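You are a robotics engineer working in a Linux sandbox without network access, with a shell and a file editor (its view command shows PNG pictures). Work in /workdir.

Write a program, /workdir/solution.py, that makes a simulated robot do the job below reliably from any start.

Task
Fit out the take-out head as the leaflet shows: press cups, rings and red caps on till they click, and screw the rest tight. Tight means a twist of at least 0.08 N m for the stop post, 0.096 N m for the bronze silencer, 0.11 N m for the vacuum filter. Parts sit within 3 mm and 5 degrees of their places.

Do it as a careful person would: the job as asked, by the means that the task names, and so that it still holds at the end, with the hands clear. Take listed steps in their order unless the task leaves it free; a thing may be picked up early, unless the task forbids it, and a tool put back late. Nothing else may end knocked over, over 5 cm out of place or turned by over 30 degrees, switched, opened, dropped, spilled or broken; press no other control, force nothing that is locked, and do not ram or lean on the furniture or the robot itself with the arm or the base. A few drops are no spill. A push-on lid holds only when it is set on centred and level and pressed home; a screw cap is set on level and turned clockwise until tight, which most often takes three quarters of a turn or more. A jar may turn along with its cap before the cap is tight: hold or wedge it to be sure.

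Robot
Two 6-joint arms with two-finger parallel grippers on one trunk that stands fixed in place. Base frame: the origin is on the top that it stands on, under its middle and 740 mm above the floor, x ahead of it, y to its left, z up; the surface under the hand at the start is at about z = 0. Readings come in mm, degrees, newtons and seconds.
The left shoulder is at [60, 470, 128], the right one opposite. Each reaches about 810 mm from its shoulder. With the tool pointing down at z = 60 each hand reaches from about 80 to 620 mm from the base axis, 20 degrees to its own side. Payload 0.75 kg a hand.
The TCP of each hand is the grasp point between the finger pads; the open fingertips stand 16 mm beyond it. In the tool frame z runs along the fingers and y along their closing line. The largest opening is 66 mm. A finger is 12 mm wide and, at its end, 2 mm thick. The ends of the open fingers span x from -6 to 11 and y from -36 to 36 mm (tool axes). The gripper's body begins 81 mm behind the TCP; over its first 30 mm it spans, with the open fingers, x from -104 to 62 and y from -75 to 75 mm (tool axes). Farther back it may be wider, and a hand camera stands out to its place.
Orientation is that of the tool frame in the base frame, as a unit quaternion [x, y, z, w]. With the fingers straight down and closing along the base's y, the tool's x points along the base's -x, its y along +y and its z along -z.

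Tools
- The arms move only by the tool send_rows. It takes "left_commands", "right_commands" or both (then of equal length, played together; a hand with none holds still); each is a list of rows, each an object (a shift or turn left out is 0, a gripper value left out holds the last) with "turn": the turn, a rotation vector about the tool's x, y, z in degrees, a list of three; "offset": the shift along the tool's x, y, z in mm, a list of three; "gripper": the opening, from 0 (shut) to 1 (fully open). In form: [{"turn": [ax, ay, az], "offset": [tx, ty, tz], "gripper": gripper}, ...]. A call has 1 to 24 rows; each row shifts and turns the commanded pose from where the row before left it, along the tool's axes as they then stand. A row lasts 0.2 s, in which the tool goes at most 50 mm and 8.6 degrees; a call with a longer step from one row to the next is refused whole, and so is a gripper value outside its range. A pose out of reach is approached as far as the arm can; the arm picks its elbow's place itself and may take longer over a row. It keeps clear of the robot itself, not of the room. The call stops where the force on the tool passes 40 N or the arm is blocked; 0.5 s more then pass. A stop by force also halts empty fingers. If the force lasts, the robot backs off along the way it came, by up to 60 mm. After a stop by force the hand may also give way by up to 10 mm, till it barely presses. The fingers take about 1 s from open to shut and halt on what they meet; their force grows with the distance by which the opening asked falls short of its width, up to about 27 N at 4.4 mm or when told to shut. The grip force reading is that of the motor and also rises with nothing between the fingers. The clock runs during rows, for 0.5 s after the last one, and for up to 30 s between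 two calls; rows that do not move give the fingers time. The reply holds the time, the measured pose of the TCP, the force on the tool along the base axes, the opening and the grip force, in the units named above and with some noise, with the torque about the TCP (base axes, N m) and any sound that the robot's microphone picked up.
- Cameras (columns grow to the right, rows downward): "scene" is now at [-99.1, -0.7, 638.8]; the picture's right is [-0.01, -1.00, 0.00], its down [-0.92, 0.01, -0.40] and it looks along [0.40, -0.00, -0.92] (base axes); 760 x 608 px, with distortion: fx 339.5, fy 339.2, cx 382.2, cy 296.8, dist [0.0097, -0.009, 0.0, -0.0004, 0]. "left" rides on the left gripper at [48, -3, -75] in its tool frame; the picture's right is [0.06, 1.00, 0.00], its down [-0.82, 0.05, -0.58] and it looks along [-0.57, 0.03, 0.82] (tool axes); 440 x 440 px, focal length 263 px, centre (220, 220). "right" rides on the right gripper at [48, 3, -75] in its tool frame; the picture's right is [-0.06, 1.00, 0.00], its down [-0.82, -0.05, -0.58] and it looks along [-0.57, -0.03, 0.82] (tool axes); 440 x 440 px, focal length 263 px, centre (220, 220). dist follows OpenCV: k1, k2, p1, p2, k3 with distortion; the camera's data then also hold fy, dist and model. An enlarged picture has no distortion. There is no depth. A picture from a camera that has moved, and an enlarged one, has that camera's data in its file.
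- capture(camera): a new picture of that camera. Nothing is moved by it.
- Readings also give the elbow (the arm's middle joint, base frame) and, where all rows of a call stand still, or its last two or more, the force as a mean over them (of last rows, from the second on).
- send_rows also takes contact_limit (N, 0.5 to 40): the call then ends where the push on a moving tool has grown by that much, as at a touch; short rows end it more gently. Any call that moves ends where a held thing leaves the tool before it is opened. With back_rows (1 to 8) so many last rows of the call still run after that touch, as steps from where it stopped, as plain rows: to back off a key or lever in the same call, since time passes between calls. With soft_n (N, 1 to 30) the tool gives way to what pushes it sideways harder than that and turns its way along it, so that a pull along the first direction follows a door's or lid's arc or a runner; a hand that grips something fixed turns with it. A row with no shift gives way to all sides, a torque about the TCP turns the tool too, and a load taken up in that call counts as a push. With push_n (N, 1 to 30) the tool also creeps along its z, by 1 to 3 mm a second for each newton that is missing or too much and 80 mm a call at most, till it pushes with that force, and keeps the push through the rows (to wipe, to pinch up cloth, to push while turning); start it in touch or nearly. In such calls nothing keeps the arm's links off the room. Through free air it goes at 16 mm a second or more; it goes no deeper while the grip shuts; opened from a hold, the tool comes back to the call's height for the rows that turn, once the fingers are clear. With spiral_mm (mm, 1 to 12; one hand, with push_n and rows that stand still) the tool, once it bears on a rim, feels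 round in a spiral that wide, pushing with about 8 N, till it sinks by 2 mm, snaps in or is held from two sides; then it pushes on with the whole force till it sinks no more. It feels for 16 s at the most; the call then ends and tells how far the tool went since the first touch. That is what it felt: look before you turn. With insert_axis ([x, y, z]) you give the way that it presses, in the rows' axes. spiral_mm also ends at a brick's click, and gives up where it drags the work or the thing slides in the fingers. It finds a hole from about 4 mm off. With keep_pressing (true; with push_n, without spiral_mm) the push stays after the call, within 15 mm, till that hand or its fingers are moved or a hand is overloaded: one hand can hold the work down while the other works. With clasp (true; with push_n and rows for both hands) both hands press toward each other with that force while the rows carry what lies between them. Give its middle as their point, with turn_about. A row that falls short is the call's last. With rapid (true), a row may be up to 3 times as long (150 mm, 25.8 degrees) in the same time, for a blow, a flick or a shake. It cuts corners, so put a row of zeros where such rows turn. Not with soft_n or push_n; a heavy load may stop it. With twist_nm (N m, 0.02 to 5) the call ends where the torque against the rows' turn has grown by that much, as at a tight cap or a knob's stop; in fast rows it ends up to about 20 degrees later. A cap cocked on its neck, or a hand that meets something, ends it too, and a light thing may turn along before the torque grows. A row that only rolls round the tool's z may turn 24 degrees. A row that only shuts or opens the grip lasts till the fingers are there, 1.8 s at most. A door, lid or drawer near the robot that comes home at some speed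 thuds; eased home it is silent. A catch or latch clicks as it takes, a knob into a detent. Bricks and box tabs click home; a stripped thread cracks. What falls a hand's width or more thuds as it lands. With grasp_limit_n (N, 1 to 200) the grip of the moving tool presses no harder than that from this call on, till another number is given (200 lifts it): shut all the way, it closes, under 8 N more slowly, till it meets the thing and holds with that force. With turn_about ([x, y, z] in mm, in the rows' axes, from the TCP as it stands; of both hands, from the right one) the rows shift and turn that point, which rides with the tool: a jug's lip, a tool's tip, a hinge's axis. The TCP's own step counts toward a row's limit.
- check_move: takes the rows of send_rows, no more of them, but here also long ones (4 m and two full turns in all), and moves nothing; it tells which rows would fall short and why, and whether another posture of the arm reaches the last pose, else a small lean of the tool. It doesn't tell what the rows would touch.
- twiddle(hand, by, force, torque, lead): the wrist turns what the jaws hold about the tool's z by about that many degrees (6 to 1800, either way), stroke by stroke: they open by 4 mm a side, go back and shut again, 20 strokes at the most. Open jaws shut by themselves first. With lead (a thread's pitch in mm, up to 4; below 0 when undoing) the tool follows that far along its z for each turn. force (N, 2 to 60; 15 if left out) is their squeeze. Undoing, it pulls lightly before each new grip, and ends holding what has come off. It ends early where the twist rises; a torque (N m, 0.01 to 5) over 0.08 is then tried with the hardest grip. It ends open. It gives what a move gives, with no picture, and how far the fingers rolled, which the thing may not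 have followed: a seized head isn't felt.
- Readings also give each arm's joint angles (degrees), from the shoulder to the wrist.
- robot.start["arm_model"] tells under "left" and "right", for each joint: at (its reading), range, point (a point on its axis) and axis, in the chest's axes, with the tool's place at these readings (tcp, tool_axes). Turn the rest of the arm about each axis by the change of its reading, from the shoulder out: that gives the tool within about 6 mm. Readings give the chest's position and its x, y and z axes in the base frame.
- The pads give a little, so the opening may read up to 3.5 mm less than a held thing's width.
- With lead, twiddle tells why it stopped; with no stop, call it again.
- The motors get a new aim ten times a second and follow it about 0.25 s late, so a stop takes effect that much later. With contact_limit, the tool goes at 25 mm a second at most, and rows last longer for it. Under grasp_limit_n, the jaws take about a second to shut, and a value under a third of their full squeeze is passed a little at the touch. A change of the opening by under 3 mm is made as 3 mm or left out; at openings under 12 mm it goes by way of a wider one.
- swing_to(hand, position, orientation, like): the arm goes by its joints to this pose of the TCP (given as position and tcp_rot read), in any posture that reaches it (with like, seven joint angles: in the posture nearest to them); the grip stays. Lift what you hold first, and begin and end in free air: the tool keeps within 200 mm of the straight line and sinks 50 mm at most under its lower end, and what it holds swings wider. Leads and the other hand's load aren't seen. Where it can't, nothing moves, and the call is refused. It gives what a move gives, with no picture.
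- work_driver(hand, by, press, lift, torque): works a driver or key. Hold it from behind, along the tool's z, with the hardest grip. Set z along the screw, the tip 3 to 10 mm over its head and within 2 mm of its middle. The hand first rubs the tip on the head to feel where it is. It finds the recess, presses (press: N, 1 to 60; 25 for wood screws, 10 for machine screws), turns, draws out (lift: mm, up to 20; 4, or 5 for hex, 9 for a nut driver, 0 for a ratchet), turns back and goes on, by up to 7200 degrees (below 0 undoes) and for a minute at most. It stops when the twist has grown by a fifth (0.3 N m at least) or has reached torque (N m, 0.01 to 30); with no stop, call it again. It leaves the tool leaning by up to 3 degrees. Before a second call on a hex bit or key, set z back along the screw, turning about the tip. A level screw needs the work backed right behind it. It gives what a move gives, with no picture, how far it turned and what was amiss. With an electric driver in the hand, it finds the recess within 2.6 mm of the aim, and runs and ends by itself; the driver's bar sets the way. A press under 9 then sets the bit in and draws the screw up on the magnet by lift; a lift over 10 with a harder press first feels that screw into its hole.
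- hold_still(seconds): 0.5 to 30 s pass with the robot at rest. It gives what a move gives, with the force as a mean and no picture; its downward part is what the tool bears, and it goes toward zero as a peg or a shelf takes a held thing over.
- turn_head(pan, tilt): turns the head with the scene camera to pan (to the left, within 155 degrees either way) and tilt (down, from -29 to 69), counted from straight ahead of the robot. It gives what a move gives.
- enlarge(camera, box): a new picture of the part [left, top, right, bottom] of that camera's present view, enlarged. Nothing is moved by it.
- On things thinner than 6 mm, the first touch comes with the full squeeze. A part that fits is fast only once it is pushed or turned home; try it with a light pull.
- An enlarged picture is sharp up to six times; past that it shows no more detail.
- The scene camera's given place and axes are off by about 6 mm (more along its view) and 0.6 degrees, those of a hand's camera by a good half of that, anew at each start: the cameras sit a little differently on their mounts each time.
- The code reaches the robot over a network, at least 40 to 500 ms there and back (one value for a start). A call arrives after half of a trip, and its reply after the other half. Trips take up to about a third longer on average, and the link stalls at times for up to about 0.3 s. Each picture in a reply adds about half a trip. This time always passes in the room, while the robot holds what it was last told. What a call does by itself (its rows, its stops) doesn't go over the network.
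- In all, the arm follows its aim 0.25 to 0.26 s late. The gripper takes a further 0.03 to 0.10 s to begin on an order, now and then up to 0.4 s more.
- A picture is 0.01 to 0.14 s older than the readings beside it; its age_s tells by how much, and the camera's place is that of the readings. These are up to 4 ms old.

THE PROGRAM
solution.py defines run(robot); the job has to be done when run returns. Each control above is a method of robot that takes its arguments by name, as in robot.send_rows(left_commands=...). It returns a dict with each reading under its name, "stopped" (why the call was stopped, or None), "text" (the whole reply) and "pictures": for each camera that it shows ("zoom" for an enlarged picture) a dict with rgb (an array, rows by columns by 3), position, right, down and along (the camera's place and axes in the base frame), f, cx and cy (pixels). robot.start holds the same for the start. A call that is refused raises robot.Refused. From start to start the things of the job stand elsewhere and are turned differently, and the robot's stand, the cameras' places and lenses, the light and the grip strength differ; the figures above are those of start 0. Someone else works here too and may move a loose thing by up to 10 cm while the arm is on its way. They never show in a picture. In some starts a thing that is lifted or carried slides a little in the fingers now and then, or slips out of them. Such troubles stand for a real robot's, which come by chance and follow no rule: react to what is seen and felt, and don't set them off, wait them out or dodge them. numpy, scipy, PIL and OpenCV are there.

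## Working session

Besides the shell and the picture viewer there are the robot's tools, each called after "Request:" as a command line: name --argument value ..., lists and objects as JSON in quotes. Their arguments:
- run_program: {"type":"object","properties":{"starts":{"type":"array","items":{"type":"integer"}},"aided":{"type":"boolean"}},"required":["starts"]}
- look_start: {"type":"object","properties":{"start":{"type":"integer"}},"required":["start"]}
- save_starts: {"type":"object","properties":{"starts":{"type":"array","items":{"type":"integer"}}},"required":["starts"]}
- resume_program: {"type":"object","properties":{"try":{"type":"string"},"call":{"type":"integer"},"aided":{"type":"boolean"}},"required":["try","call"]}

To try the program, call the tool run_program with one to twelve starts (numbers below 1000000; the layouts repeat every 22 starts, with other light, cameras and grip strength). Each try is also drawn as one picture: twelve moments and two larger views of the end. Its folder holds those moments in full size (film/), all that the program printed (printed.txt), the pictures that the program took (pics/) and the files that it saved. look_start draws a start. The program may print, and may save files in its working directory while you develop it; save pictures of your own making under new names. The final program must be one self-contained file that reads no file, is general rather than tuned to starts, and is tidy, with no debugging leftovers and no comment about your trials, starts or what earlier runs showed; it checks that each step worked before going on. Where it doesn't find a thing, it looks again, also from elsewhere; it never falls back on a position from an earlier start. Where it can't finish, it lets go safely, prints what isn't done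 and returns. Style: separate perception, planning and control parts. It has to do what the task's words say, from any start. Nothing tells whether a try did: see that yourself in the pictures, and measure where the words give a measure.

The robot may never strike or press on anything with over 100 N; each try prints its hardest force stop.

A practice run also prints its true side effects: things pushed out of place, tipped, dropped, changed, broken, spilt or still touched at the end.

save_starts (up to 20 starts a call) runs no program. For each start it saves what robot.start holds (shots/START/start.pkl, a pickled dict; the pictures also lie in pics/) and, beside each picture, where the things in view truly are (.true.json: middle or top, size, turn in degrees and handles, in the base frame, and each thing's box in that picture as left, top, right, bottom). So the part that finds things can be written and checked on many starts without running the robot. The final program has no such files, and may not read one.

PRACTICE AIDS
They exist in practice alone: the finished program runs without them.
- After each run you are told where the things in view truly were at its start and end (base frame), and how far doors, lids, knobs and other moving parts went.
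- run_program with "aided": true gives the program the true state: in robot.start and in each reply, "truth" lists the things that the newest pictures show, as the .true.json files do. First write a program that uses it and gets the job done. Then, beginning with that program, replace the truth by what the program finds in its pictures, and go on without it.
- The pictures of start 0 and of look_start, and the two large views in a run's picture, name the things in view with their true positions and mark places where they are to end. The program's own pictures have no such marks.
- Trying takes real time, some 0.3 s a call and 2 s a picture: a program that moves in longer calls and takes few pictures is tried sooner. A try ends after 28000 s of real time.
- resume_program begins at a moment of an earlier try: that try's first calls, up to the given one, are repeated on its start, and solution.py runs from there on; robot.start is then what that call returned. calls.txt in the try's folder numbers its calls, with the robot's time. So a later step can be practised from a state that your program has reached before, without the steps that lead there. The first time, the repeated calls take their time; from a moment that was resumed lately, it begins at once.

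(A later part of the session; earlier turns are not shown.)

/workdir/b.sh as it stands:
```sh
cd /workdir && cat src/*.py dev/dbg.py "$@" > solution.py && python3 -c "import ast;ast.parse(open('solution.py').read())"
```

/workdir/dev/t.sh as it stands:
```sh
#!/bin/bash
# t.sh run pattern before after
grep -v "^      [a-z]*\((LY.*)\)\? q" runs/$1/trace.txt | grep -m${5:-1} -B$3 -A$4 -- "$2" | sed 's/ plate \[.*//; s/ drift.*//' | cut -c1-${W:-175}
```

Request:
run_program --starts '[3,8,12,19]'

```text
start 3: the program ran to its end; ended at 640 s after 342 calls; force stops 0; side effects: none; picture: runs/036_start3/film.png
truly, at the start (base frame, mm): take-out head plate middle [180.0, -80.0, 25.0], turned -66.0 degrees; suction cup middle [233.0, 369.0, 13.0], turned -61.0 degrees; centring ring middle [152.0, -288.0, 18.0], turned -87.0 degrees; suction cup middle [316.0, 278.0, 13.0], turned -110.0 degrees; centring ring middle [67.0, -341.0, 18.0], turned -92.0 degrees; suction cup middle [265.0, 267.0, 13.0], turned -120.0 degrees; centring ring middle [220.0, -276.0, 18.0], turned -64.0 degrees; suction cup middle [246.0, 161.0, 13.0], turned -119.0 degrees; centring ring middle [282.0, -377.0, 18.0], turned -123.0 degrees; blanking cap middle [322.0, 190.0, 10.0], turned -72.0 degrees; stop post middle [146.0, 213.0, 21.0], turned -63.0 degrees; blanking cap middle [117.0, 161.0, 10.0], turned -91.0 degrees; stop post middle [1.0, 120.0, 21.0], turned -107.0 degrees; bronze silencer middle [71.0, -268.0, 19.0], turned -98.0 degrees; vacuum filter middle [45.0, 164.0, 20.0], turned -87.0 degrees; insulating tape middle [580.0, -570.0, 10.0], turned -90.0 degrees
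truly, at the end (base frame, mm): take-out head plate middle [190.0, -85.0, 25.0], turned -66.0 degrees; suction cup middle [233.0, 369.0, 13.0], turned -61.0 degrees; centring ring middle [179.0, -128.0, 50.0], turned -75.0 degrees; suction cup middle [316.0, 278.0, 13.0], turned -110.0 degrees; centring ring middle [67.0, -341.0, 18.0], turned -92.0 degrees; suction cup middle [265.0, 267.0, 13.0], turned -120.0 degrees; centring ring middle [207.0, -190.0, 50.0], turned -48.0 degrees; suction cup middle [246.0, 161.0, 13.0], turned -119.0 degrees; centring ring middle [282.0, -377.0, 18.0], turned -123.0 degrees; blanking cap middle [322.0, 190.0, 10.0], turned -72.0 degrees; stop post middle [146.0, 213.0, 21.0], turned -63.0 degrees; blanking cap middle [117.0, 161.0, 10.0], turned -91.0 degrees; stop post middle [274.0, -183.0, 53.0], turned 17.0 degrees; bronze silencer middle [253.0, -136.0, 51.0], turned 21.0 degrees; vacuum filter middle [45.0, 164.0, 20.0], turned -87.0 degrees; insulating tape middle [580.0, -570.0, 10.0], turned -90.0 degrees
Setback: the fingers are off the bronze silencer
The bronze silencer took a twist of 0.14 N m; 0.096 are needed.
The stop post took a twist of 0.18 N m; 0.08 are needed.
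[False, False, False, False, True, True, False, False, False, False, np.True_, False, np.True_, False]
cpu 27 s

start 8: the program ran to its end; ended at 638 s after 408 calls; force stops 0; side effects: none; picture: runs/036_start8/film.png
truly, at the start (base frame, mm): take-out head plate middle [179.0, 61.0, 25.0], turned -99.0 degrees; suction cup middle [213.0, 458.0, 13.0], turned -66.0 degrees; centring ring middle [183.0, -187.0, 18.0], turned -88.0 degrees; suction cup middle [371.0, 302.0, 13.0], turned -89.0 degrees; centring ring middle [184.0, -249.0, 18.0], turned -115.0 degrees; suction cup middle [120.0, 309.0, 13.0], turned -69.0 degrees; centring ring middle [243.0, -153.0, 18.0], turned -82.0 degrees; suction cup middle [292.0, 266.0, 13.0], turned -87.0 degrees; centring ring middle [176.0, -315.0, 18.0], turned -103.0 degrees; blanking cap middle [147.0, 252.0, 10.0], turned -129.0 degrees; stop post middle [30.0, 210.0, 21.0], turned -85.0 degrees; blanking cap middle [192.0, 244.0, 10.0], turned -108.0 degrees; stop post middle [61.0, 155.0, 21.0], turned -104.0 degrees; bronze silencer middle [12.0, -77.0, 19.0], turned -85.0 degrees; vacuum filter middle [71.0, 271.0, 20.0], turned -109.0 degrees; insulating tape middle [580.0, -470.0, 10.0], turned -90.0 degrees
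truly, at the end (base frame, mm): take-out head plate middle [185.0, 76.0, 25.0], turned -96.0 degrees; suction cup middle [213.0, 458.0, 13.0], turned -66.0 degrees; centring ring middle [146.0, -22.0, 50.0], turned -73.0 degrees; suction cup middle [371.0, 302.0, 13.0], turned -89.0 degrees; centring ring middle [184.0, -249.0, 18.0], turned -115.0 degrees; suction cup middle [120.0, 309.0, 13.0], turned -69.0 degrees; centring ring middle [153.0, 45.0, 50.0], turned -59.0 degrees; suction cup middle [292.0, 266.0, 13.0], turned -87.0 degrees; centring ring middle [176.0, -315.0, 18.0], turned -103.0 degrees; blanking cap middle [147.0, 252.0, 10.0], turned -129.0 degrees; stop post middle [30.0, 210.0, 21.0], turned -85.0 degrees; blanking cap middle [192.0, 244.0, 10.0], turned -108.0 degrees; stop post middle [207.0, -51.0, 53.0], turned -86.0 degrees; bronze silencer middle [213.0, 0.0, 51.0], turned 103.0 degrees; vacuum filter middle [71.0, 271.0, 20.0], turned -109.0 degrees; insulating tape middle [580.0, -470.0, 10.0], turned -90.0 degrees
Setback: the right arm was stopped: out of reach
The bronze silencer took a twist of 0.18 N m; 0.096 are needed.
Setback: the fingers are off the stop post
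The stop post took a twist of 0.12 N m; 0.08 are needed.
[False, False, False, False, True, True, False, False, False, False, np.True_, False, np.True_, False]
cpu 45 s

start 12: the program ran to its end; ended at 642 s after 314 calls; force stops 0; side effects: none; picture: runs/036_start12/film.png
truly, at the start (base frame, mm): take-out head plate middle [178.0, -86.0, 25.0], turned -63.0 degrees; suction cup middle [381.0, 304.0, 13.0], turned -55.0 degrees; centring ring middle [91.0, -286.0, 18.0], turned -122.0 degrees; suction cup middle [270.0, 286.0, 13.0], turned -59.0 degrees; centring ring middle [182.0, -283.0, 18.0], turned -89.0 degrees; suction cup middle [300.0, 236.0, 13.0], turned -73.0 degrees; centring ring middle [282.0, -298.0, 18.0], turned -102.0 degrees; suction cup middle [237.0, 99.0, 13.0], turned -120.0 degrees; centring ring middle [193.0, -365.0, 18.0], turned -121.0 degrees; blanking cap middle [256.0, 173.0, 10.0], turned -70.0 degrees; stop post middle [74.0, 186.0, 21.0], turned -69.0 degrees; blanking cap middle [170.0, 199.0, 10.0], turned -95.0 degrees; stop post middle [25.0, 168.0, 21.0], turned -120.0 degrees; bronze silencer middle [21.0, -244.0, 19.0], turned -69.0 degrees; vacuum filter middle [160.0, 282.0, 20.0], turned -87.0 degrees; leaflet middle [472.0, -37.0, 133.0], turned -104.0 degrees
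truly, at the end (base frame, mm): take-out head plate middle [183.0, -93.0, 25.0], turned -65.0 degrees; suction cup middle [381.0, 304.0, 13.0], turned -55.0 degrees; centring ring middle [172.0, -136.0, 50.0], turned -129.0 degrees; suction cup middle [270.0, 286.0, 13.0], turned -59.0 degrees; centring ring middle [201.0, -197.0, 50.0], turned -84.0 degrees; suction cup middle [300.0, 236.0, 13.0], turned -73.0 degrees; centring ring middle [282.0, -298.0, 18.0], turned -102.0 degrees; suction cup middle [237.0, 99.0, 13.0], turned -120.0 degrees; centring ring middle [193.0, -365.0, 18.0], turned -121.0 degrees; blanking cap middle [256.0, 173.0, 10.0], turned -70.0 degrees; stop post middle [268.0, -190.0, 53.0], turned 122.0 degrees; blanking cap middle [170.0, 199.0, 10.0], turned -95.0 degrees; stop post middle [25.0, 168.0, 21.0], turned -120.0 degrees; bronze silencer middle [246.0, -143.0, 51.0], turned 41.0 degrees; vacuum filter middle [160.0, 282.0, 20.0], turned -87.0 degrees; insulating tape middle [580.0, -570.0, 10.0], turned -90.0 degrees
Setback: the fingers are off the bronze silencer
The bronze silencer took a twist of 0.16 N m; 0.096 are needed.
The stop post took a twist of 0.23 N m; 0.08 are needed.
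[False, False, False, False, True, True, False, False, False, False, np.True_, False, np.True_, False]
cpu 27 s

start 19: the program ran to its end; ended at 557 s after 324 calls; force stops 0; side effects: none; picture: runs/036_start19/film.png
truly, at the start (base frame, mm): take-out head plate middle [185.0, 59.0, 25.0], turned -117.0 degrees; suction cup middle [153.0, 376.0, 13.0], turned -98.0 degrees; centring ring middle [154.0, -182.0, 18.0], turned -102.0 degrees; suction cup middle [283.0, 382.0, 13.0], turned -98.0 degrees; centring ring middle [156.0, -307.0, 18.0], turned -95.0 degrees; suction cup middle [273.0, 333.0, 13.0], turned -85.0 degrees; centring ring middle [268.0, -170.0, 18.0], turned -106.0 degrees; suction cup middle [277.0, 244.0, 13.0], turned -124.0 degrees; centring ring middle [238.0, -254.0, 18.0], turned -113.0 degrees; blanking cap middle [133.0, 277.0, 10.0], turned -56.0 degrees; stop post middle [98.0, 315.0, 21.0], turned -104.0 degrees; blanking cap middle [83.0, 251.0, 10.0], turned -90.0 degrees; stop post middle [9.0, 185.0, 21.0], turned -90.0 degrees; bronze silencer middle [68.0, -185.0, 19.0], turned -114.0 degrees; vacuum filter middle [51.0, 322.0, 20.0], turned -116.0 degrees; insulating tape middle [580.0, -470.0, 10.0], turned -90.0 degrees
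truly, at the end (base frame, mm): take-out head plate middle [193.0, 66.0, 25.0], turned -116.0 degrees; suction cup middle [153.0, 376.0, 13.0], turned -98.0 degrees; centring ring middle [123.0, -14.0, 50.0], turned -90.0 degrees; suction cup middle [283.0, 382.0, 13.0], turned -98.0 degrees; centring ring middle [156.0, -307.0, 18.0], turned -95.0 degrees; suction cup middle [273.0, 333.0, 13.0], turned -85.0 degrees; centring ring middle [153.0, 47.0, 50.0], turned -81.0 degrees; suction cup middle [277.0, 244.0, 13.0], turned -124.0 degrees; centring ring middle [238.0, -254.0, 18.0], turned -113.0 degrees; blanking cap middle [133.0, 277.0, 10.0], turned -56.0 degrees; stop post middle [98.0, 315.0, 21.0], turned -104.0 degrees; blanking cap middle [83.0, 251.0, 10.0], turned -90.0 degrees; stop post middle [171.0, -62.0, 53.0], turned 79.0 degrees; bronze silencer middle [194.0, -15.0, 51.0], turned 16.0 degrees; vacuum filter middle [51.0, 322.0, 20.0], turned -116.0 degrees; insulating tape middle [580.0, -470.0, 10.0], turned -90.0 degrees
Setback: the fingers are off the bronze silencer
The bronze silencer took a twist of 0.17 N m; 0.096 are needed.
Setback: the fingers are off the stop post
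The stop post took a twist of 0.13 N m; 0.08 are needed.
[False, False, False, False, True, True, False, False, False, False, np.True_, False, np.True_, False]
cpu 36 s
```

```bash
cd /workdir; grep -h "find_plate\|FAULT" runs/036*/trace.txt | tr '\n' ';'; echo; W=230 dev/t.sh 036_start8 "Setback: the right arm" 14 8
```

```text
FAULT blind;find_plate left False;find_plate left False;find_plate left False;find_plate left True;FAULT blind;find_plate left False;find_plate left False;find_plate left False;find_plate left True;find_plate scene True;FAULT blind;find_plate left False;find_plate left False;find_plate left False;find_plate left True;FAULT blind;find_plate left False;find_plate left False;find_plate left False;find_plate left True;find_plate scene True;find_plate scene True;FAULT blind;find_plate left False;find_plate left False;find_plate left False;find_plate left True;FAULT blind;find_plate left False;find_plate left False;find_plate left False;find_plate left True;find_plate scene True;FAULT blind;find_plate left False;find_plate left False;find_plate left False;find_plate left False;find_plate left True;FAULT blind;find_plate left False;find_plate left False;find_plate left False;find_plate left False;find_plate left True;find_plate scene True;find_plate scene True;
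   #150 bear {'sink': 1.0, 'force': 4.0} [0.36 0.61 1.59] F [0.9, 2.5, 15.9] w 37.6
   #151 bear {'sink': 1.0, 'force': 6.0} [0.25 0.71 1.27] F [-1.6, -2.9, 16.7] w 37.6
      >> #152 ['heard: snap']
   #152 bear {'sink': 1.0, 'force': 8.0} [-0.33  0.41  0.09] F [0.3, 7.5, 22.4] w 37.6
   #157 sight_plate right True sup 0.97 len 500 m 578 w 1.00 step [-0.08  0.18 -0.15 -0.    0.15  0.05]
   #157 sight_fitted gap 0.36 best 1.00
#158 fit =========== bronze silencer (36, -72) t=241
#158 pick silencer q0.81 [ 13.6 -76.   18.8]
   #158 plan_route n 22 clr 51 to [230.   0. 230.   0.   0.   0.]
   #188 reachable right roll -150 lean 40 place None clr 13.1 cost 9.1 rank 9
   #189 plan_route n 22 clr 27 to [ 373.   95.  135. -148.    0.   40.]
   #191 settle miss [2.49 2.07 0.56]
   #192 sight_around silencer q0.92 [  7.3 -78.5  18.5] moved [-6.28 -2.49 -0.31] n=12
      >> #194 ["right hand out of reach, approached as far as the arm can: row 3 (row 3: the arm would meet the robot's body; short by 3.0 mm and 0.0 degrees)"]
PRINT Setback: the right arm was stopped: out of reach
   #197 plan_route n 22 clr 27 to [230.   0. 230.   0.   0.   0.]
   #201 sight_plate scene True sup 0.99 len 615 m 873 w 1.00 step [ 3.16  2.01 -7.36 -0.14 -0.08 -0.31]
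find_plate scene True
   #201 survey
#202 fit =========== bronze silencer (36, -72) t=284
#202 pick silencer q0.83 [ 14.5 -76.9  18.8]
   #238 reachable right roll -150 lean 40 place None clr 14.4 cost 9.1 rank 13
   #239 plan_route n 22 clr 26 to [ 372.   94.  135. -148.    0.   40.]
```

```bash
cd /workdir; ./b.sh
```

```text
(no output)
```

Request:
run_program --starts '[661,662,664,665,667,668,669,670,674,676,680,663]'

```text
start 661: the program ran to its end; ended at 1286 s after 779 calls; force stops 0; side effects: none; picture: runs/037_start661/film.png
truly, at the start (base frame, mm): take-out head plate middle [197.0, -23.0, 25.0], turned -93.0 degrees; suction cup middle [325.0, 345.0, 13.0], turned -105.0 degrees; centring ring middle [118.0, -306.0, 18.0], turned -89.0 degrees; suction cup middle [167.0, 322.0, 13.0], turned -97.0 degrees; centring ring middle [174.0, -323.0, 18.0], turned -94.0 degrees; suction cup middle [146.0, 223.0, 13.0], turned -99.0 degrees; centring ring middle [246.0, -222.0, 18.0], turned -65.0 degrees; suction cup middle [226.0, 176.0, 13.0], turned -72.0 degrees; centring ring middle [257.0, -339.0, 18.0], turned -67.0 degrees; blanking cap middle [219.0, 260.0, 10.0], turned -122.0 degrees; stop post middle [86.0, 252.0, 21.0], turned -81.0 degrees; blanking cap middle [102.0, 213.0, 10.0], turned -69.0 degrees; stop post middle [39.0, 131.0, 21.0], turned -66.0 degrees; bronze silencer middle [101.0, -171.0, 19.0], turned -89.0 degrees; vacuum filter middle [308.0, 180.0, 20.0], turned -68.0 degrees; leaflet middle [446.0, -180.0, 133.0], turned -85.0 degrees
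truly, at the end (base frame, mm): take-out head plate middle [202.0, -24.0, 25.0], turned -93.0 degrees; suction cup middle [180.0, 80.0, 52.0], turned -153.0 degrees; centring ring middle [172.0, -56.0, 50.0], turned -37.0 degrees; suction cup middle [176.0, 12.0, 52.0], turned -119.0 degrees; centring ring middle [176.0, 12.0, 50.0], turned -67.0 degrees; suction cup middle [172.0, -56.0, 52.0], turned -154.0 degrees; centring ring middle [168.0, -124.0, 50.0], turned -44.0 degrees; suction cup middle [168.0, -124.0, 52.0], turned 44.0 degrees; centring ring middle [180.0, 80.0, 50.0], turned -3.0 degrees; blanking cap middle [239.0, -4.0, 42.0], turned -127.0 degrees; stop post middle [245.0, 98.0, 53.0], turned 88.0 degrees; blanking cap middle [237.0, -48.0, 42.0], turned 65.0 degrees; stop post middle [231.0, -150.0, 53.0], turned -162.0 degrees; bronze silencer middle [234.0, -98.0, 51.0], turned 66.0 degrees; vacuum filter middle [242.0, 44.0, 52.0], turned 64.0 degrees; leaflet middle [446.0, -180.0, 133.0], turned -85.0 degrees
The bronze silencer took a twist of 0.18 N m; 0.096 are needed.
The vacuum filter took a twist of 0.18 N m; 0.11 are needed.
The stop post took a twist of 0.20 N m; 0.08 are needed.
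The stop post took a twist of 0.13 N m; 0.08 are needed.
The take-out head is fitted out.
cpu 50 s

start 662: the program ran to its end; ended at 1204 s after 768 calls; force stops 0; side effects: none; picture: runs/037_start662/film.png
truly, at the start (base frame, mm): take-out head plate middle [171.0, 8.0, 25.0], turned -78.0 degrees; suction cup middle [202.0, 422.0, 13.0], turned -80.0 degrees; centring ring middle [126.0, -229.0, 18.0], turned -57.0 degrees; suction cup middle [210.0, 319.0, 13.0], turned -64.0 degrees; centring ring middle [51.0, -339.0, 18.0], turned -58.0 degrees; suction cup middle [220.0, 266.0, 13.0], turned -90.0 degrees; centring ring middle [249.0, -194.0, 18.0], turned -116.0 degrees; suction cup middle [300.0, 90.0, 13.0], turned -115.0 degrees; centring ring middle [244.0, -270.0, 18.0], turned -102.0 degrees; blanking cap middle [135.0, 289.0, 10.0], turned -109.0 degrees; stop post middle [70.0, 197.0, 21.0], turned -116.0 degrees; blanking cap middle [230.0, 187.0, 10.0], turned -123.0 degrees; stop post middle [101.0, 246.0, 21.0], turned -97.0 degrees; bronze silencer middle [62.0, -264.0, 19.0], turned -96.0 degrees; vacuum filter middle [75.0, 319.0, 20.0], turned -96.0 degrees; insulating tape middle [580.0, -520.0, 10.0], turned -90.0 degrees
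truly, at the end (base frame, mm): take-out head plate middle [173.0, 8.0, 25.0], turned -78.0 degrees; suction cup middle [124.0, 102.0, 52.0], turned -143.0 degrees; centring ring middle [152.0, -31.0, 50.0], turned -56.0 degrees; suction cup middle [138.0, 36.0, 52.0], turned -99.0 degrees; centring ring middle [124.0, 102.0, 50.0], turned -91.0 degrees; suction cup middle [152.0, -31.0, 52.0], turned -117.0 degrees; centring ring middle [167.0, -97.0, 50.0], turned -97.0 degrees; suction cup middle [167.0, -97.0, 52.0], turned -109.0 degrees; centring ring middle [138.0, 36.0, 50.0], turned -68.0 degrees; blanking cap middle [203.0, 37.0, 42.0], turned -84.0 degrees; stop post middle [234.0, -105.0, 53.0], turned 60.0 degrees; blanking cap middle [212.0, -6.0, 42.0], turned -137.0 degrees; stop post middle [182.0, 137.0, 53.0], turned 62.0 degrees; bronze silencer middle [223.0, -54.0, 51.0], turned 33.0 degrees; vacuum filter middle [193.0, 84.0, 52.0], turned 66.0 degrees; insulating tape middle [580.0, -520.0, 10.0], turned -90.0 degrees
The bronze silencer took a twist of 0.17 N m; 0.096 are needed.
The vacuum filter took a twist of 0.22 N m; 0.11 are needed.
The stop post took a twist of 0.16 N m; 0.08 are needed.
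The stop post took a twist of 0.25 N m; 0.08 are needed.
The take-out head is fitted out.
cpu 55 s

start 664: the program ran to its end; ended at 1509 s after 749 calls; force stops 0; side effects: none; picture: runs/037_start664/film.png
truly, at the start (base frame, mm): take-out head plate middle [169.0, -45.0, 25.0], turned -80.0 degrees; suction cup middle [274.0, 348.0, 13.0], turned -86.0 degrees; centring ring middle [190.0, -264.0, 18.0], turned -92.0 degrees; suction cup middle [245.0, 308.0, 13.0], turned -98.0 degrees; centring ring middle [80.0, -342.0, 18.0], turned -58.0 degrees; suction cup middle [240.0, 228.0, 13.0], turned -104.0 degrees; centring ring middle [284.0, -277.0, 18.0], turned -78.0 degrees; suction cup middle [165.0, 136.0, 13.0], turned -91.0 degrees; centring ring middle [171.0, -373.0, 18.0], turned -90.0 degrees; blanking cap middle [81.0, 194.0, 10.0], turned -116.0 degrees; stop post middle [21.0, 202.0, 21.0], turned -113.0 degrees; blanking cap middle [176.0, 216.0, 10.0], turned -99.0 degrees; stop post middle [125.0, 168.0, 21.0], turned -106.0 degrees; bronze silencer middle [106.0, -255.0, 19.0], turned -50.0 degrees; vacuum filter middle [166.0, 284.0, 20.0], turned -53.0 degrees; leaflet middle [409.0, 73.0, 133.0], turned -96.0 degrees
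truly, at the end (base frame, mm): take-out head plate middle [171.0, -43.0, 25.0], turned -80.0 degrees; suction cup middle [125.0, 52.0, 52.0], turned -138.0 degrees; centring ring middle [161.0, -149.0, 50.0], turned -77.0 degrees; suction cup middle [137.0, -15.0, 52.0], turned 177.0 degrees; centring ring middle [137.0, -15.0, 50.0], turned -57.0 degrees; suction cup middle [149.0, -82.0, 52.0], turned -147.0 degrees; centring ring middle [149.0, -82.0, 50.0], turned -43.0 degrees; suction cup middle [161.0, -149.0, 52.0], turned 84.0 degrees; centring ring middle [125.0, 52.0, 50.0], turned -52.0 degrees; blanking cap middle [203.0, -15.0, 42.0], turned -151.0 degrees; stop post middle [185.0, 85.0, 53.0], turned 64.0 degrees; blanking cap middle [210.0, -59.0, 42.0], turned 82.0 degrees; stop post middle [228.0, -159.0, 53.0], turned -160.0 degrees; bronze silencer middle [219.0, -108.0, 51.0], turned 88.0 degrees; vacuum filter middle [194.0, 32.0, 52.0], turned 86.0 degrees; insulating tape middle [580.0, -570.0, 10.0], turned -90.0 degrees
The bronze silencer took a twist of 0.19 N m; 0.096 are needed.
The vacuum filter took a twist of 0.21 N m; 0.11 are needed.
The stop post took a twist of 0.17 N m; 0.08 are needed.
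The stop post took a twist of 0.17 N m; 0.08 are needed.
The take-out head is fitted out.
cpu 56 s

start 665: the program ran to its end; ended at 1392 s after 768 calls; force stops 0; side effects: none; picture: runs/037_start665/film.png
truly, at the start (base frame, mm): take-out head plate middle [191.0, -12.0, 25.0], turned -115.0 degrees; suction cup middle [334.0, 361.0, 13.0], turned -120.0 degrees; centring ring middle [115.0, -256.0, 18.0], turned -106.0 degrees; suction cup middle [205.0, 334.0, 13.0], turned -70.0 degrees; centring ring middle [183.0, -259.0, 18.0], turned -93.0 degrees; suction cup middle [252.0, 278.0, 13.0], turned -76.0 degrees; centring ring middle [302.0, -226.0, 18.0], turned -82.0 degrees; suction cup middle [263.0, 185.0, 13.0], turned -108.0 degrees; centring ring middle [149.0, -363.0, 18.0], turned -87.0 degrees; blanking cap middle [138.0, 182.0, 10.0], turned -96.0 degrees; stop post middle [11.0, 231.0, 21.0], turned -99.0 degrees; blanking cap middle [141.0, 218.0, 10.0], turned -123.0 degrees; stop post middle [79.0, 198.0, 21.0], turned -72.0 degrees; bronze silencer middle [48.0, -142.0, 19.0], turned -109.0 degrees; vacuum filter middle [59.0, 248.0, 20.0], turned -75.0 degrees; insulating tape middle [580.0, -520.0, 10.0], turned -90.0 degrees
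truly, at the end (base frame, mm): take-out head plate middle [196.0, -14.0, 25.0], turned -116.0 degrees; suction cup middle [215.0, 90.0, 52.0], turned 163.0 degrees; centring ring middle [127.0, -94.0, 50.0], turned -71.0 degrees; suction cup middle [185.0, 29.0, 52.0], turned -104.0 degrees; centring ring middle [215.0, 90.0, 50.0], turned -42.0 degrees; suction cup middle [156.0, -32.0, 52.0], turned -113.0 degrees; centring ring middle [156.0, -32.0, 50.0], turned -32.0 degrees; suction cup middle [127.0, -94.0, 52.0], turned -138.0 degrees; centring ring middle [185.0, 29.0, 50.0], turned -59.0 degrees; blanking cap middle [219.0, -49.0, 42.0], turned -96.0 degrees; stop post middle [282.0, 83.0, 53.0], turned -35.0 degrees; blanking cap middle [238.0, -9.0, 42.0], turned -120.0 degrees; stop post middle [175.0, -141.0, 53.0], turned 54.0 degrees; bronze silencer middle [197.0, -94.0, 51.0], turned 34.0 degrees; vacuum filter middle [259.0, 34.0, 52.0], turned 130.0 degrees; insulating tape middle [580.0, -520.0, 10.0], turned -90.0 degrees
Setback: there is no clear way for a hand
The bronze silencer took a twist of 0.16 N m; 0.096 are needed.
The vacuum filter took a twist of 0.20 N m; 0.11 are needed.
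The stop post took a twist of 0.15 N m; 0.08 are needed.
The stop post took a twist of 0.15 N m; 0.08 are needed.
The take-out head is fitted out.
cpu 53 s

start 667: the program ran to its end; ended at 1256 s after 729 calls; force stops 0; side effects: none; picture: runs/037_start667/film.png
truly, at the start (base frame, mm): take-out head plate middle [179.0, 25.0, 25.0], turned -107.0 degrees; suction cup middle [254.0, 430.0, 13.0], turned -72.0 degrees; centring ring middle [168.0, -178.0, 18.0], turned -91.0 degrees; suction cup middle [357.0, 302.0, 13.0], turned -118.0 degrees; centring ring middle [114.0, -292.0, 18.0], turned -117.0 degrees; suction cup middle [390.0, 223.0, 13.0], turned -57.0 degrees; centring ring middle [241.0, -183.0, 18.0], turned -96.0 degrees; suction cup middle [267.0, 258.0, 13.0], turned -87.0 degrees; centring ring middle [249.0, -301.0, 18.0], turned -103.0 degrees; blanking cap middle [278.0, 216.0, 10.0], turned -119.0 degrees; stop post middle [205.0, 226.0, 21.0], turned -117.0 degrees; blanking cap middle [54.0, 176.0, 10.0], turned -93.0 degrees; stop post middle [88.0, 263.0, 21.0], turned -119.0 degrees; bronze silencer middle [74.0, -199.0, 19.0], turned -56.0 degrees; vacuum filter middle [59.0, 325.0, 20.0], turned -68.0 degrees; insulating tape middle [580.0, -470.0, 10.0], turned -90.0 degrees
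truly, at the end (base frame, mm): take-out head plate middle [181.0, 24.0, 25.0], turned -106.0 degrees; suction cup middle [183.0, 129.0, 52.0], turned -129.0 degrees; centring ring middle [126.0, -67.0, 50.0], turned -64.0 degrees; suction cup middle [164.0, 64.0, 52.0], turned -164.0 degrees; centring ring middle [164.0, 64.0, 50.0], turned 165.0 degrees; suction cup middle [145.0, -1.0, 52.0], turned -131.0 degrees; centring ring middle [145.0, -1.0, 50.0], turned -73.0 degrees; suction cup middle [126.0, -67.0, 52.0], turned -124.0 degrees; centring ring middle [183.0, 129.0, 50.0], turned -160.0 degrees; blanking cap middle [222.0, 35.0, 42.0], turned -141.0 degrees; stop post middle [181.0, -106.0, 53.0], turned 40.0 degrees; blanking cap middle [210.0, -8.0, 42.0], turned -90.0 degrees; stop post middle [251.0, 133.0, 53.0], turned 53.0 degrees; bronze silencer middle [196.0, -56.0, 51.0], turned 84.0 degrees; vacuum filter middle [235.0, 81.0, 52.0], turned -43.0 degrees; insulating tape middle [580.0, -470.0, 10.0], turned -90.0 degrees
The bronze silencer took a twist of 0.19 N m; 0.096 are needed.
The vacuum filter took a twist of 0.33 N m; 0.11 are needed.
The stop post took a twist of 0.14 N m; 0.08 are needed.
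The stop post took a twist of 0.14 N m; 0.08 are needed.
The take-out head is fitted out.
cpu 46 s

start 668: the program ran to its end; ended at 1790 s after 1039 calls; force stops 0; side effects: none; picture: runs/037_start668/film.png
truly, at the start (base frame, mm): take-out head plate middle [179.0, 61.0, 25.0], turned -99.0 degrees; suction cup middle [213.0, 458.0, 13.0], turned -66.0 degrees; centring ring middle [183.0, -187.0, 18.0], turned -88.0 degrees; suction cup middle [371.0, 302.0, 13.0], turned -89.0 degrees; centring ring middle [184.0, -249.0, 18.0], turned -115.0 degrees; suction cup middle [120.0, 309.0, 13.0], turned -69.0 degrees; centring ring middle [243.0, -153.0, 18.0], turned -82.0 degrees; suction cup middle [292.0, 266.0, 13.0], turned -87.0 degrees; centring ring middle [176.0, -315.0, 18.0], turned -103.0 degrees; blanking cap middle [147.0, 252.0, 10.0], turned -129.0 degrees; stop post middle [30.0, 210.0, 21.0], turned -85.0 degrees; blanking cap middle [192.0, 244.0, 10.0], turned -108.0 degrees; stop post middle [61.0, 155.0, 21.0], turned -104.0 degrees; bronze silencer middle [12.0, -77.0, 19.0], turned -85.0 degrees; vacuum filter middle [71.0, 271.0, 20.0], turned -109.0 degrees; insulating tape middle [580.0, -470.0, 10.0], turned -90.0 degrees
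truly, at the end (base frame, mm): take-out head plate middle [181.0, 61.0, 25.0], turned -99.0 degrees; suction cup middle [169.0, 166.0, 52.0], turned -133.0 degrees; centring ring middle [138.0, -36.0, 50.0], turned -74.0 degrees; suction cup middle [158.0, 98.0, 52.0], turned -153.0 degrees; centring ring middle [158.0, 98.0, 50.0], turned 104.0 degrees; suction cup middle [148.0, 31.0, 52.0], turned -91.0 degrees; centring ring middle [148.0, 31.0, 50.0], turned -60.0 degrees; suction cup middle [138.0, -36.0, 52.0], turned -87.0 degrees; centring ring middle [169.0, 166.0, 50.0], turned 119.0 degrees; blanking cap middle [220.0, 77.0, 42.0], turned -129.0 degrees; stop post middle [235.0, 178.0, 53.0], turned 102.0 degrees; blanking cap middle [213.0, 33.0, 42.0], turned -135.0 degrees; stop post middle [198.0, -67.0, 53.0], turned -152.0 degrees; bronze silencer middle [206.0, -16.0, 51.0], turned -32.0 degrees; vacuum filter middle [227.0, 124.0, 52.0], turned 64.0 degrees; insulating tape middle [580.0, -470.0, 10.0], turned -90.0 degrees
Setback: the centring ring does not get to where it is needed
Setback: something holds the right arm back
The bronze silencer took a twist of 0.15 N m; 0.096 are needed.
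The vacuum filter took a twist of 0.23 N m; 0.11 are needed.
The stop post took a twist of 0.16 N m; 0.08 are needed.
The stop post took a twist of 0.15 N m; 0.08 are needed.
The take-out head is fitted out.
cpu 75 s

start 669: the program ran to its end; ended at 1180 s after 750 calls; force stops 0; side effects: none; picture: runs/037_start669/film.png
truly, at the start (base frame, mm): take-out head plate middle [148.0, -97.0, 25.0], turned -80.0 degrees; suction cup middle [186.0, 351.0, 13.0], turned -104.0 degrees; centring ring middle [179.0, -302.0, 18.0], turned -85.0 degrees; suction cup middle [324.0, 252.0, 13.0], turned -56.0 degrees; centring ring middle [144.0, -365.0, 18.0], turned -104.0 degrees; suction cup middle [250.0, 231.0, 13.0], turned -78.0 degrees; centring ring middle [253.0, -293.0, 18.0], turned -85.0 degrees; suction cup middle [234.0, 108.0, 13.0], turned -80.0 degrees; centring ring middle [280.0, -366.0, 18.0], turned -85.0 degrees; blanking cap middle [234.0, 194.0, 10.0], turned -75.0 degrees; stop post middle [154.0, 100.0, 21.0], turned -82.0 degrees; blanking cap middle [69.0, 77.0, 10.0], turned -56.0 degrees; stop post middle [132.0, 184.0, 21.0], turned -82.0 degrees; bronze silencer middle [-7.0, -267.0, 19.0], turned -110.0 degrees; vacuum filter middle [151.0, 290.0, 20.0], turned -113.0 degrees; insulating tape middle [580.0, -570.0, 10.0], turned -90.0 degrees
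truly, at the end (base frame, mm): take-out head plate middle [151.0, -97.0, 25.0], turned -81.0 degrees; suction cup middle [108.0, 0.0, 52.0], turned -145.0 degrees; centring ring middle [140.0, -202.0, 50.0], turned -65.0 degrees; suction cup middle [118.0, -67.0, 52.0], turned -84.0 degrees; centring ring middle [118.0, -67.0, 50.0], turned -74.0 degrees; suction cup middle [129.0, -135.0, 52.0], turned -47.0 degrees; centring ring middle [129.0, -135.0, 50.0], turned -51.0 degrees; suction cup middle [140.0, -202.0, 52.0], turned -77.0 degrees; centring ring middle [108.0, 0.0, 50.0], turned -25.0 degrees; blanking cap middle [183.0, -69.0, 42.0], turned -79.0 degrees; stop post middle [207.0, -213.0, 53.0], turned 69.0 degrees; blanking cap middle [190.0, -113.0, 42.0], turned -63.0 degrees; stop post middle [167.0, 32.0, 53.0], turned 68.0 degrees; bronze silencer middle [198.0, -162.0, 51.0], turned 5.0 degrees; vacuum filter middle [176.0, -22.0, 52.0], turned 21.0 degrees; insulating tape middle [580.0, -570.0, 10.0], turned -90.0 degrees
Setback: the right arm was stopped: stopped in row 9 (right hand): the held thing left the tool; the commanded pose is now the measured one
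The bronze silencer took a twist of 0.19 N m; 0.096 are needed.
The vacuum filter took a twist of 0.32 N m; 0.11 are needed.
The stop post took a twist of 0.21 N m; 0.08 are needed.
The stop post took a twist of 0.14 N m; 0.08 are needed.
The take-out head is fitted out.
cpu 59 s

start 670: the program ran to its end; ended at 1192 s after 712 calls; force stops 0; side effects: none; picture: runs/037_start670/film.png
truly, at the start (base frame, mm): take-out head plate middle [183.0, -47.0, 25.0], turned -60.0 degrees; suction cup middle [189.0, 311.0, 13.0], turned -67.0 degrees; centring ring middle [158.0, -259.0, 18.0], turned -85.0 degrees; suction cup middle [182.0, 261.0, 13.0], turned -98.0 degrees; centring ring middle [49.0, -274.0, 18.0], turned -95.0 degrees; suction cup middle [289.0, 257.0, 13.0], turned -76.0 degrees; centring ring middle [294.0, -273.0, 18.0], turned -84.0 degrees; suction cup middle [281.0, 170.0, 13.0], turned -55.0 degrees; centring ring middle [222.0, -245.0, 18.0], turned -107.0 degrees; blanking cap middle [233.0, 137.0, 10.0], turned -76.0 degrees; stop post middle [15.0, 184.0, 21.0], turned -77.0 degrees; blanking cap middle [117.0, 211.0, 10.0], turned -119.0 degrees; stop post middle [1.0, 104.0, 21.0], turned -115.0 degrees; bronze silencer middle [123.0, -328.0, 19.0], turned -126.0 degrees; vacuum filter middle [83.0, 310.0, 20.0], turned -107.0 degrees; leaflet middle [471.0, -75.0, 133.0], turned -88.0 degrees
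truly, at the end (base frame, mm): take-out head plate middle [186.0, -47.0, 25.0], turned -61.0 degrees; suction cup middle [112.0, 28.0, 52.0], turned -99.0 degrees; centring ring middle [178.0, -91.0, 50.0], turned -76.0 degrees; suction cup middle [178.0, -91.0, 52.0], turned -96.0 degrees; centring ring middle [145.0, -31.0, 50.0], turned -107.0 degrees; suction cup middle [145.0, -31.0, 52.0], turned -116.0 degrees; centring ring middle [112.0, 28.0, 50.0], turned -40.0 degrees; suction cup middle [211.0, -150.0, 52.0], turned -64.0 degrees; centring ring middle [211.0, -150.0, 50.0], turned -98.0 degrees; blanking cap middle [228.0, -49.0, 42.0], turned -71.0 degrees; stop post middle [157.0, 79.0, 53.0], turned 95.0 degrees; blanking cap middle [207.0, -11.0, 42.0], turned -116.0 degrees; stop post middle [278.0, -138.0, 53.0], turned 22.0 degrees; bronze silencer middle [252.0, -93.0, 51.0], turned 23.0 degrees; vacuum filter middle [184.0, 31.0, 52.0], turned 53.0 degrees; insulating tape middle [580.0, -570.0, 10.0], turned -90.0 degrees
The bronze silencer took a twist of 0.25 N m; 0.096 are needed.
The vacuum filter took a twist of 0.17 N m; 0.11 are needed.
The stop post took a twist of 0.15 N m; 0.08 are needed.
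The stop post took a twist of 0.15 N m; 0.08 are needed.
The take-out head is fitted out.
cpu 58 s

start 674: the program ran to its end; ended at 1327 s after 771 calls; force stops 0; side effects: none; picture: runs/037_start674/film.png
truly, at the start (base frame, mm): take-out head plate middle [163.0, 9.0, 25.0], turned -92.0 degrees; suction cup middle [277.0, 400.0, 13.0], turned -85.0 degrees; centring ring middle [149.0, -188.0, 18.0], turned -85.0 degrees; suction cup middle [329.0, 327.0, 13.0], turned -114.0 degrees; centring ring middle [106.0, -332.0, 18.0], turned -102.0 degrees; suction cup middle [279.0, 309.0, 13.0], turned -79.0 degrees; centring ring middle [212.0, -177.0, 18.0], turned -88.0 degrees; suction cup middle [274.0, 146.0, 13.0], turned -103.0 degrees; centring ring middle [291.0, -257.0, 18.0], turned -112.0 degrees; blanking cap middle [66.0, 240.0, 10.0], turned -115.0 degrees; stop post middle [21.0, 177.0, 21.0], turned -59.0 degrees; blanking cap middle [64.0, 139.0, 10.0], turned -59.0 degrees; stop post middle [107.0, 253.0, 21.0], turned -84.0 degrees; bronze silencer middle [53.0, -199.0, 19.0], turned -87.0 degrees; vacuum filter middle [169.0, 374.0, 20.0], turned -89.0 degrees; insulating tape middle [580.0, -520.0, 10.0], turned -90.0 degrees
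truly, at the end (base frame, mm): take-out head plate middle [164.0, 9.0, 25.0], turned -92.0 degrees; suction cup middle [140.0, 112.0, 52.0], turned -145.0 degrees; centring ring middle [132.0, -92.0, 50.0], turned -49.0 degrees; suction cup middle [137.0, 44.0, 52.0], turned 153.0 degrees; centring ring middle [140.0, 112.0, 50.0], turned -176.0 degrees; suction cup middle [134.0, -24.0, 52.0], turned -169.0 degrees; centring ring middle [134.0, -24.0, 50.0], turned -71.0 degrees; suction cup middle [132.0, -92.0, 52.0], turned -95.0 degrees; centring ring middle [137.0, 44.0, 50.0], turned -73.0 degrees; blanking cap middle [200.0, 29.0, 42.0], turned -54.0 degrees; stop post middle [195.0, -117.0, 53.0], turned 126.0 degrees; blanking cap middle [199.0, -15.0, 42.0], turned -60.0 degrees; stop post middle [204.0, 131.0, 53.0], turned 75.0 degrees; bronze silencer middle [197.0, -65.0, 51.0], turned 43.0 degrees; vacuum filter middle [202.0, 77.0, 52.0], turned -118.0 degrees; insulating tape middle [580.0, -520.0, 10.0], turned -90.0 degrees
The bronze silencer took a twist of 0.15 N m; 0.096 are needed.
The vacuum filter took a twist of 0.29 N m; 0.11 are needed.
The stop post took a twist of 0.18 N m; 0.08 are needed.
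The stop post took a twist of 0.15 N m; 0.08 are needed.
The take-out head is fitted out.
cpu 44 s

start 676: the program ran to its end; ended at 1290 s after 776 calls; force stops 0; side effects: none; picture: runs/037_start676/film.png
truly, at the start (base frame, mm): take-out head plate middle [123.0, -40.0, 25.0], turned -89.0 degrees; suction cup middle [211.0, 356.0, 13.0], turned -113.0 degrees; centring ring middle [269.0, -229.0, 18.0], turned -88.0 degrees; suction cup middle [130.0, 223.0, 13.0], turned -72.0 degrees; centring ring middle [127.0, -260.0, 18.0], turned -128.0 degrees; suction cup middle [294.0, 97.0, 13.0], turned -73.0 degrees; centring ring middle [181.0, -351.0, 18.0], turned -71.0 degrees; suction cup middle [129.0, 173.0, 13.0], turned -94.0 degrees; centring ring middle [340.0, -340.0, 18.0], turned -79.0 degrees; blanking cap middle [58.0, 255.0, 10.0], turned -82.0 degrees; stop post middle [219.0, 115.0, 21.0], turned -60.0 degrees; blanking cap middle [62.0, 185.0, 10.0], turned -70.0 degrees; stop post middle [14.0, 155.0, 21.0], turned -120.0 degrees; bronze silencer middle [41.0, -254.0, 19.0], turned -105.0 degrees; vacuum filter middle [180.0, 283.0, 20.0], turned -106.0 degrees; leaflet middle [433.0, 28.0, 133.0], turned -86.0 degrees
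truly, at the end (base frame, mm): take-out head plate middle [125.0, -39.0, 25.0], turned -89.0 degrees; suction cup middle [95.0, 62.0, 52.0], turned -162.0 degrees; centring ring middle [98.0, -74.0, 50.0], turned -52.0 degrees; suction cup middle [97.0, -6.0, 52.0], turned -86.0 degrees; centring ring middle [100.0, -142.0, 50.0], turned -116.0 degrees; suction cup middle [100.0, -142.0, 52.0], turned 25.0 degrees; centring ring middle [97.0, -6.0, 50.0], turned -29.0 degrees; suction cup middle [98.0, -74.0, 52.0], turned -64.0 degrees; centring ring middle [95.0, 62.0, 50.0], turned -19.0 degrees; blanking cap middle [161.0, -17.0, 42.0], turned -87.0 degrees; stop post middle [164.0, -163.0, 53.0], turned 92.0 degrees; blanking cap middle [162.0, -61.0, 42.0], turned -31.0 degrees; stop post middle [159.0, 85.0, 53.0], turned 52.0 degrees; bronze silencer middle [163.0, -111.0, 51.0], turned 27.0 degrees; vacuum filter middle [160.0, 31.0, 52.0], turned 22.0 degrees; insulating tape middle [580.0, -570.0, 10.0], turned -90.0 degrees
The bronze silencer took a twist of 0.18 N m; 0.096 are needed.
The vacuum filter took a twist of 0.16 N m; 0.11 are needed.
The stop post took a twist of 0.17 N m; 0.08 are needed.
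The stop post took a twist of 0.17 N m; 0.08 are needed.
The take-out head is fitted out.
cpu 55 s

start 680: the program ran to its end; ended at 1385 s after 753 calls; force stops 0; side effects: none; picture: runs/037_start680/film.png
truly, at the start (base frame, mm): take-out head plate middle [162.0, -11.0, 25.0], turned -75.0 degrees; suction cup middle [235.0, 374.0, 13.0], turned -68.0 degrees; centring ring middle [120.0, -218.0, 18.0], turned -71.0 degrees; suction cup middle [300.0, 311.0, 13.0], turned -58.0 degrees; centring ring middle [98.0, -329.0, 18.0], turned -84.0 degrees; suction cup middle [141.0, 277.0, 13.0], turned -116.0 degrees; centring ring middle [256.0, -207.0, 18.0], turned -84.0 degrees; suction cup middle [262.0, 203.0, 13.0], turned -88.0 degrees; centring ring middle [238.0, -313.0, 18.0], turned -56.0 degrees; blanking cap middle [219.0, 239.0, 10.0], turned -125.0 degrees; stop post middle [30.0, 104.0, 21.0], turned -84.0 degrees; blanking cap middle [159.0, 208.0, 10.0], turned -68.0 degrees; stop post middle [99.0, 170.0, 21.0], turned -123.0 degrees; bronze silencer middle [193.0, -227.0, 19.0], turned -75.0 degrees; vacuum filter middle [76.0, 253.0, 20.0], turned -112.0 degrees; insulating tape middle [580.0, -570.0, 10.0], turned -90.0 degrees
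truly, at the end (base frame, mm): take-out head plate middle [165.0, -11.0, 25.0], turned -76.0 degrees; suction cup middle [113.0, 81.0, 52.0], turned -120.0 degrees; centring ring middle [164.0, -117.0, 50.0], turned -69.0 degrees; suction cup middle [130.0, 15.0, 52.0], turned -63.0 degrees; centring ring middle [130.0, 15.0, 50.0], turned -76.0 degrees; suction cup middle [147.0, -51.0, 52.0], turned -130.0 degrees; centring ring middle [147.0, -51.0, 50.0], turned -74.0 degrees; suction cup middle [164.0, -117.0, 52.0], turned 175.0 degrees; centring ring middle [113.0, 81.0, 50.0], turned 137.0 degrees; blanking cap middle [195.0, 19.0, 42.0], turned -146.0 degrees; stop post middle [231.0, -122.0, 53.0], turned -150.0 degrees; blanking cap middle [206.0, -23.0, 42.0], turned -72.0 degrees; stop post middle [169.0, 118.0, 53.0], turned 38.0 degrees; bronze silencer middle [218.0, -72.0, 51.0], turned 93.0 degrees; vacuum filter middle [183.0, 66.0, 52.0], turned 53.0 degrees; insulating tape middle [580.0, -570.0, 10.0], turned -90.0 degrees
Setback: the centring ring is not where it was
The bronze silencer took a twist of 0.15 N m; 0.096 are needed.
The vacuum filter took a twist of 0.21 N m; 0.11 are needed.
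The stop post took a twist of 0.19 N m; 0.08 are needed.
The stop post took a twist of 0.17 N m; 0.08 are needed.
The take-out head is fitted out.
cpu 59 s

start 663: the program ran to its end; ended at 1263 s after 771 calls; force stops 0; side effects: none; picture: runs/037_start663/film.png
truly, at the start (base frame, mm): take-out head plate middle [180.0, -80.0, 25.0], turned -66.0 degrees; suction cup middle [233.0, 369.0, 13.0], turned -61.0 degrees; centring ring middle [152.0, -288.0, 18.0], turned -87.0 degrees; suction cup middle [316.0, 278.0, 13.0], turned -110.0 degrees; centring ring middle [67.0, -341.0, 18.0], turned -92.0 degrees; suction cup middle [265.0, 267.0, 13.0], turned -120.0 degrees; centring ring middle [220.0, -276.0, 18.0], turned -64.0 degrees; suction cup middle [246.0, 161.0, 13.0], turned -119.0 degrees; centring ring middle [282.0, -377.0, 18.0], turned -123.0 degrees; blanking cap middle [322.0, 190.0, 10.0], turned -72.0 degrees; stop post middle [146.0, 213.0, 21.0], turned -63.0 degrees; blanking cap middle [117.0, 161.0, 10.0], turned -91.0 degrees; stop post middle [1.0, 120.0, 21.0], turned -107.0 degrees; bronze silencer middle [71.0, -268.0, 19.0], turned -98.0 degrees; vacuum filter middle [45.0, 164.0, 20.0], turned -87.0 degrees; insulating tape middle [580.0, -570.0, 10.0], turned -90.0 degrees
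truly, at the end (base frame, mm): take-out head plate middle [185.0, -79.0, 25.0], turned -66.0 degrees; suction cup middle [119.0, 3.0, 52.0], turned -117.0 degrees; centring ring middle [174.0, -122.0, 50.0], turned -76.0 degrees; suction cup middle [174.0, -122.0, 52.0], turned 174.0 degrees; centring ring middle [146.0, -60.0, 50.0], turned -96.0 degrees; suction cup middle [146.0, -60.0, 52.0], turned -178.0 degrees; centring ring middle [201.0, -184.0, 50.0], turned -50.0 degrees; suction cup middle [201.0, -184.0, 52.0], turned -177.0 degrees; centring ring middle [119.0, 3.0, 50.0], turned -91.0 degrees; blanking cap middle [209.0, -45.0, 42.0], turned -70.0 degrees; stop post middle [168.0, 49.0, 53.0], turned 86.0 degrees; blanking cap middle [227.0, -85.0, 42.0], turned -111.0 degrees; stop post middle [268.0, -178.0, 53.0], turned 5.0 degrees; bronze silencer middle [247.0, -131.0, 51.0], turned 30.0 degrees; vacuum filter middle [190.0, -1.0, 52.0], turned 81.0 degrees; insulating tape middle [580.0, -570.0, 10.0], turned -90.0 degrees
Setback: the suction cup is not where it was
The bronze silencer took a twist of 0.20 N m; 0.096 are needed.
The vacuum filter took a twist of 0.28 N m; 0.11 are needed.
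The stop post took a twist of 0.21 N m; 0.08 are needed.
The stop post took a twist of 0.17 N m; 0.08 are needed.
The take-out head is fitted out.
cpu 61 s
```

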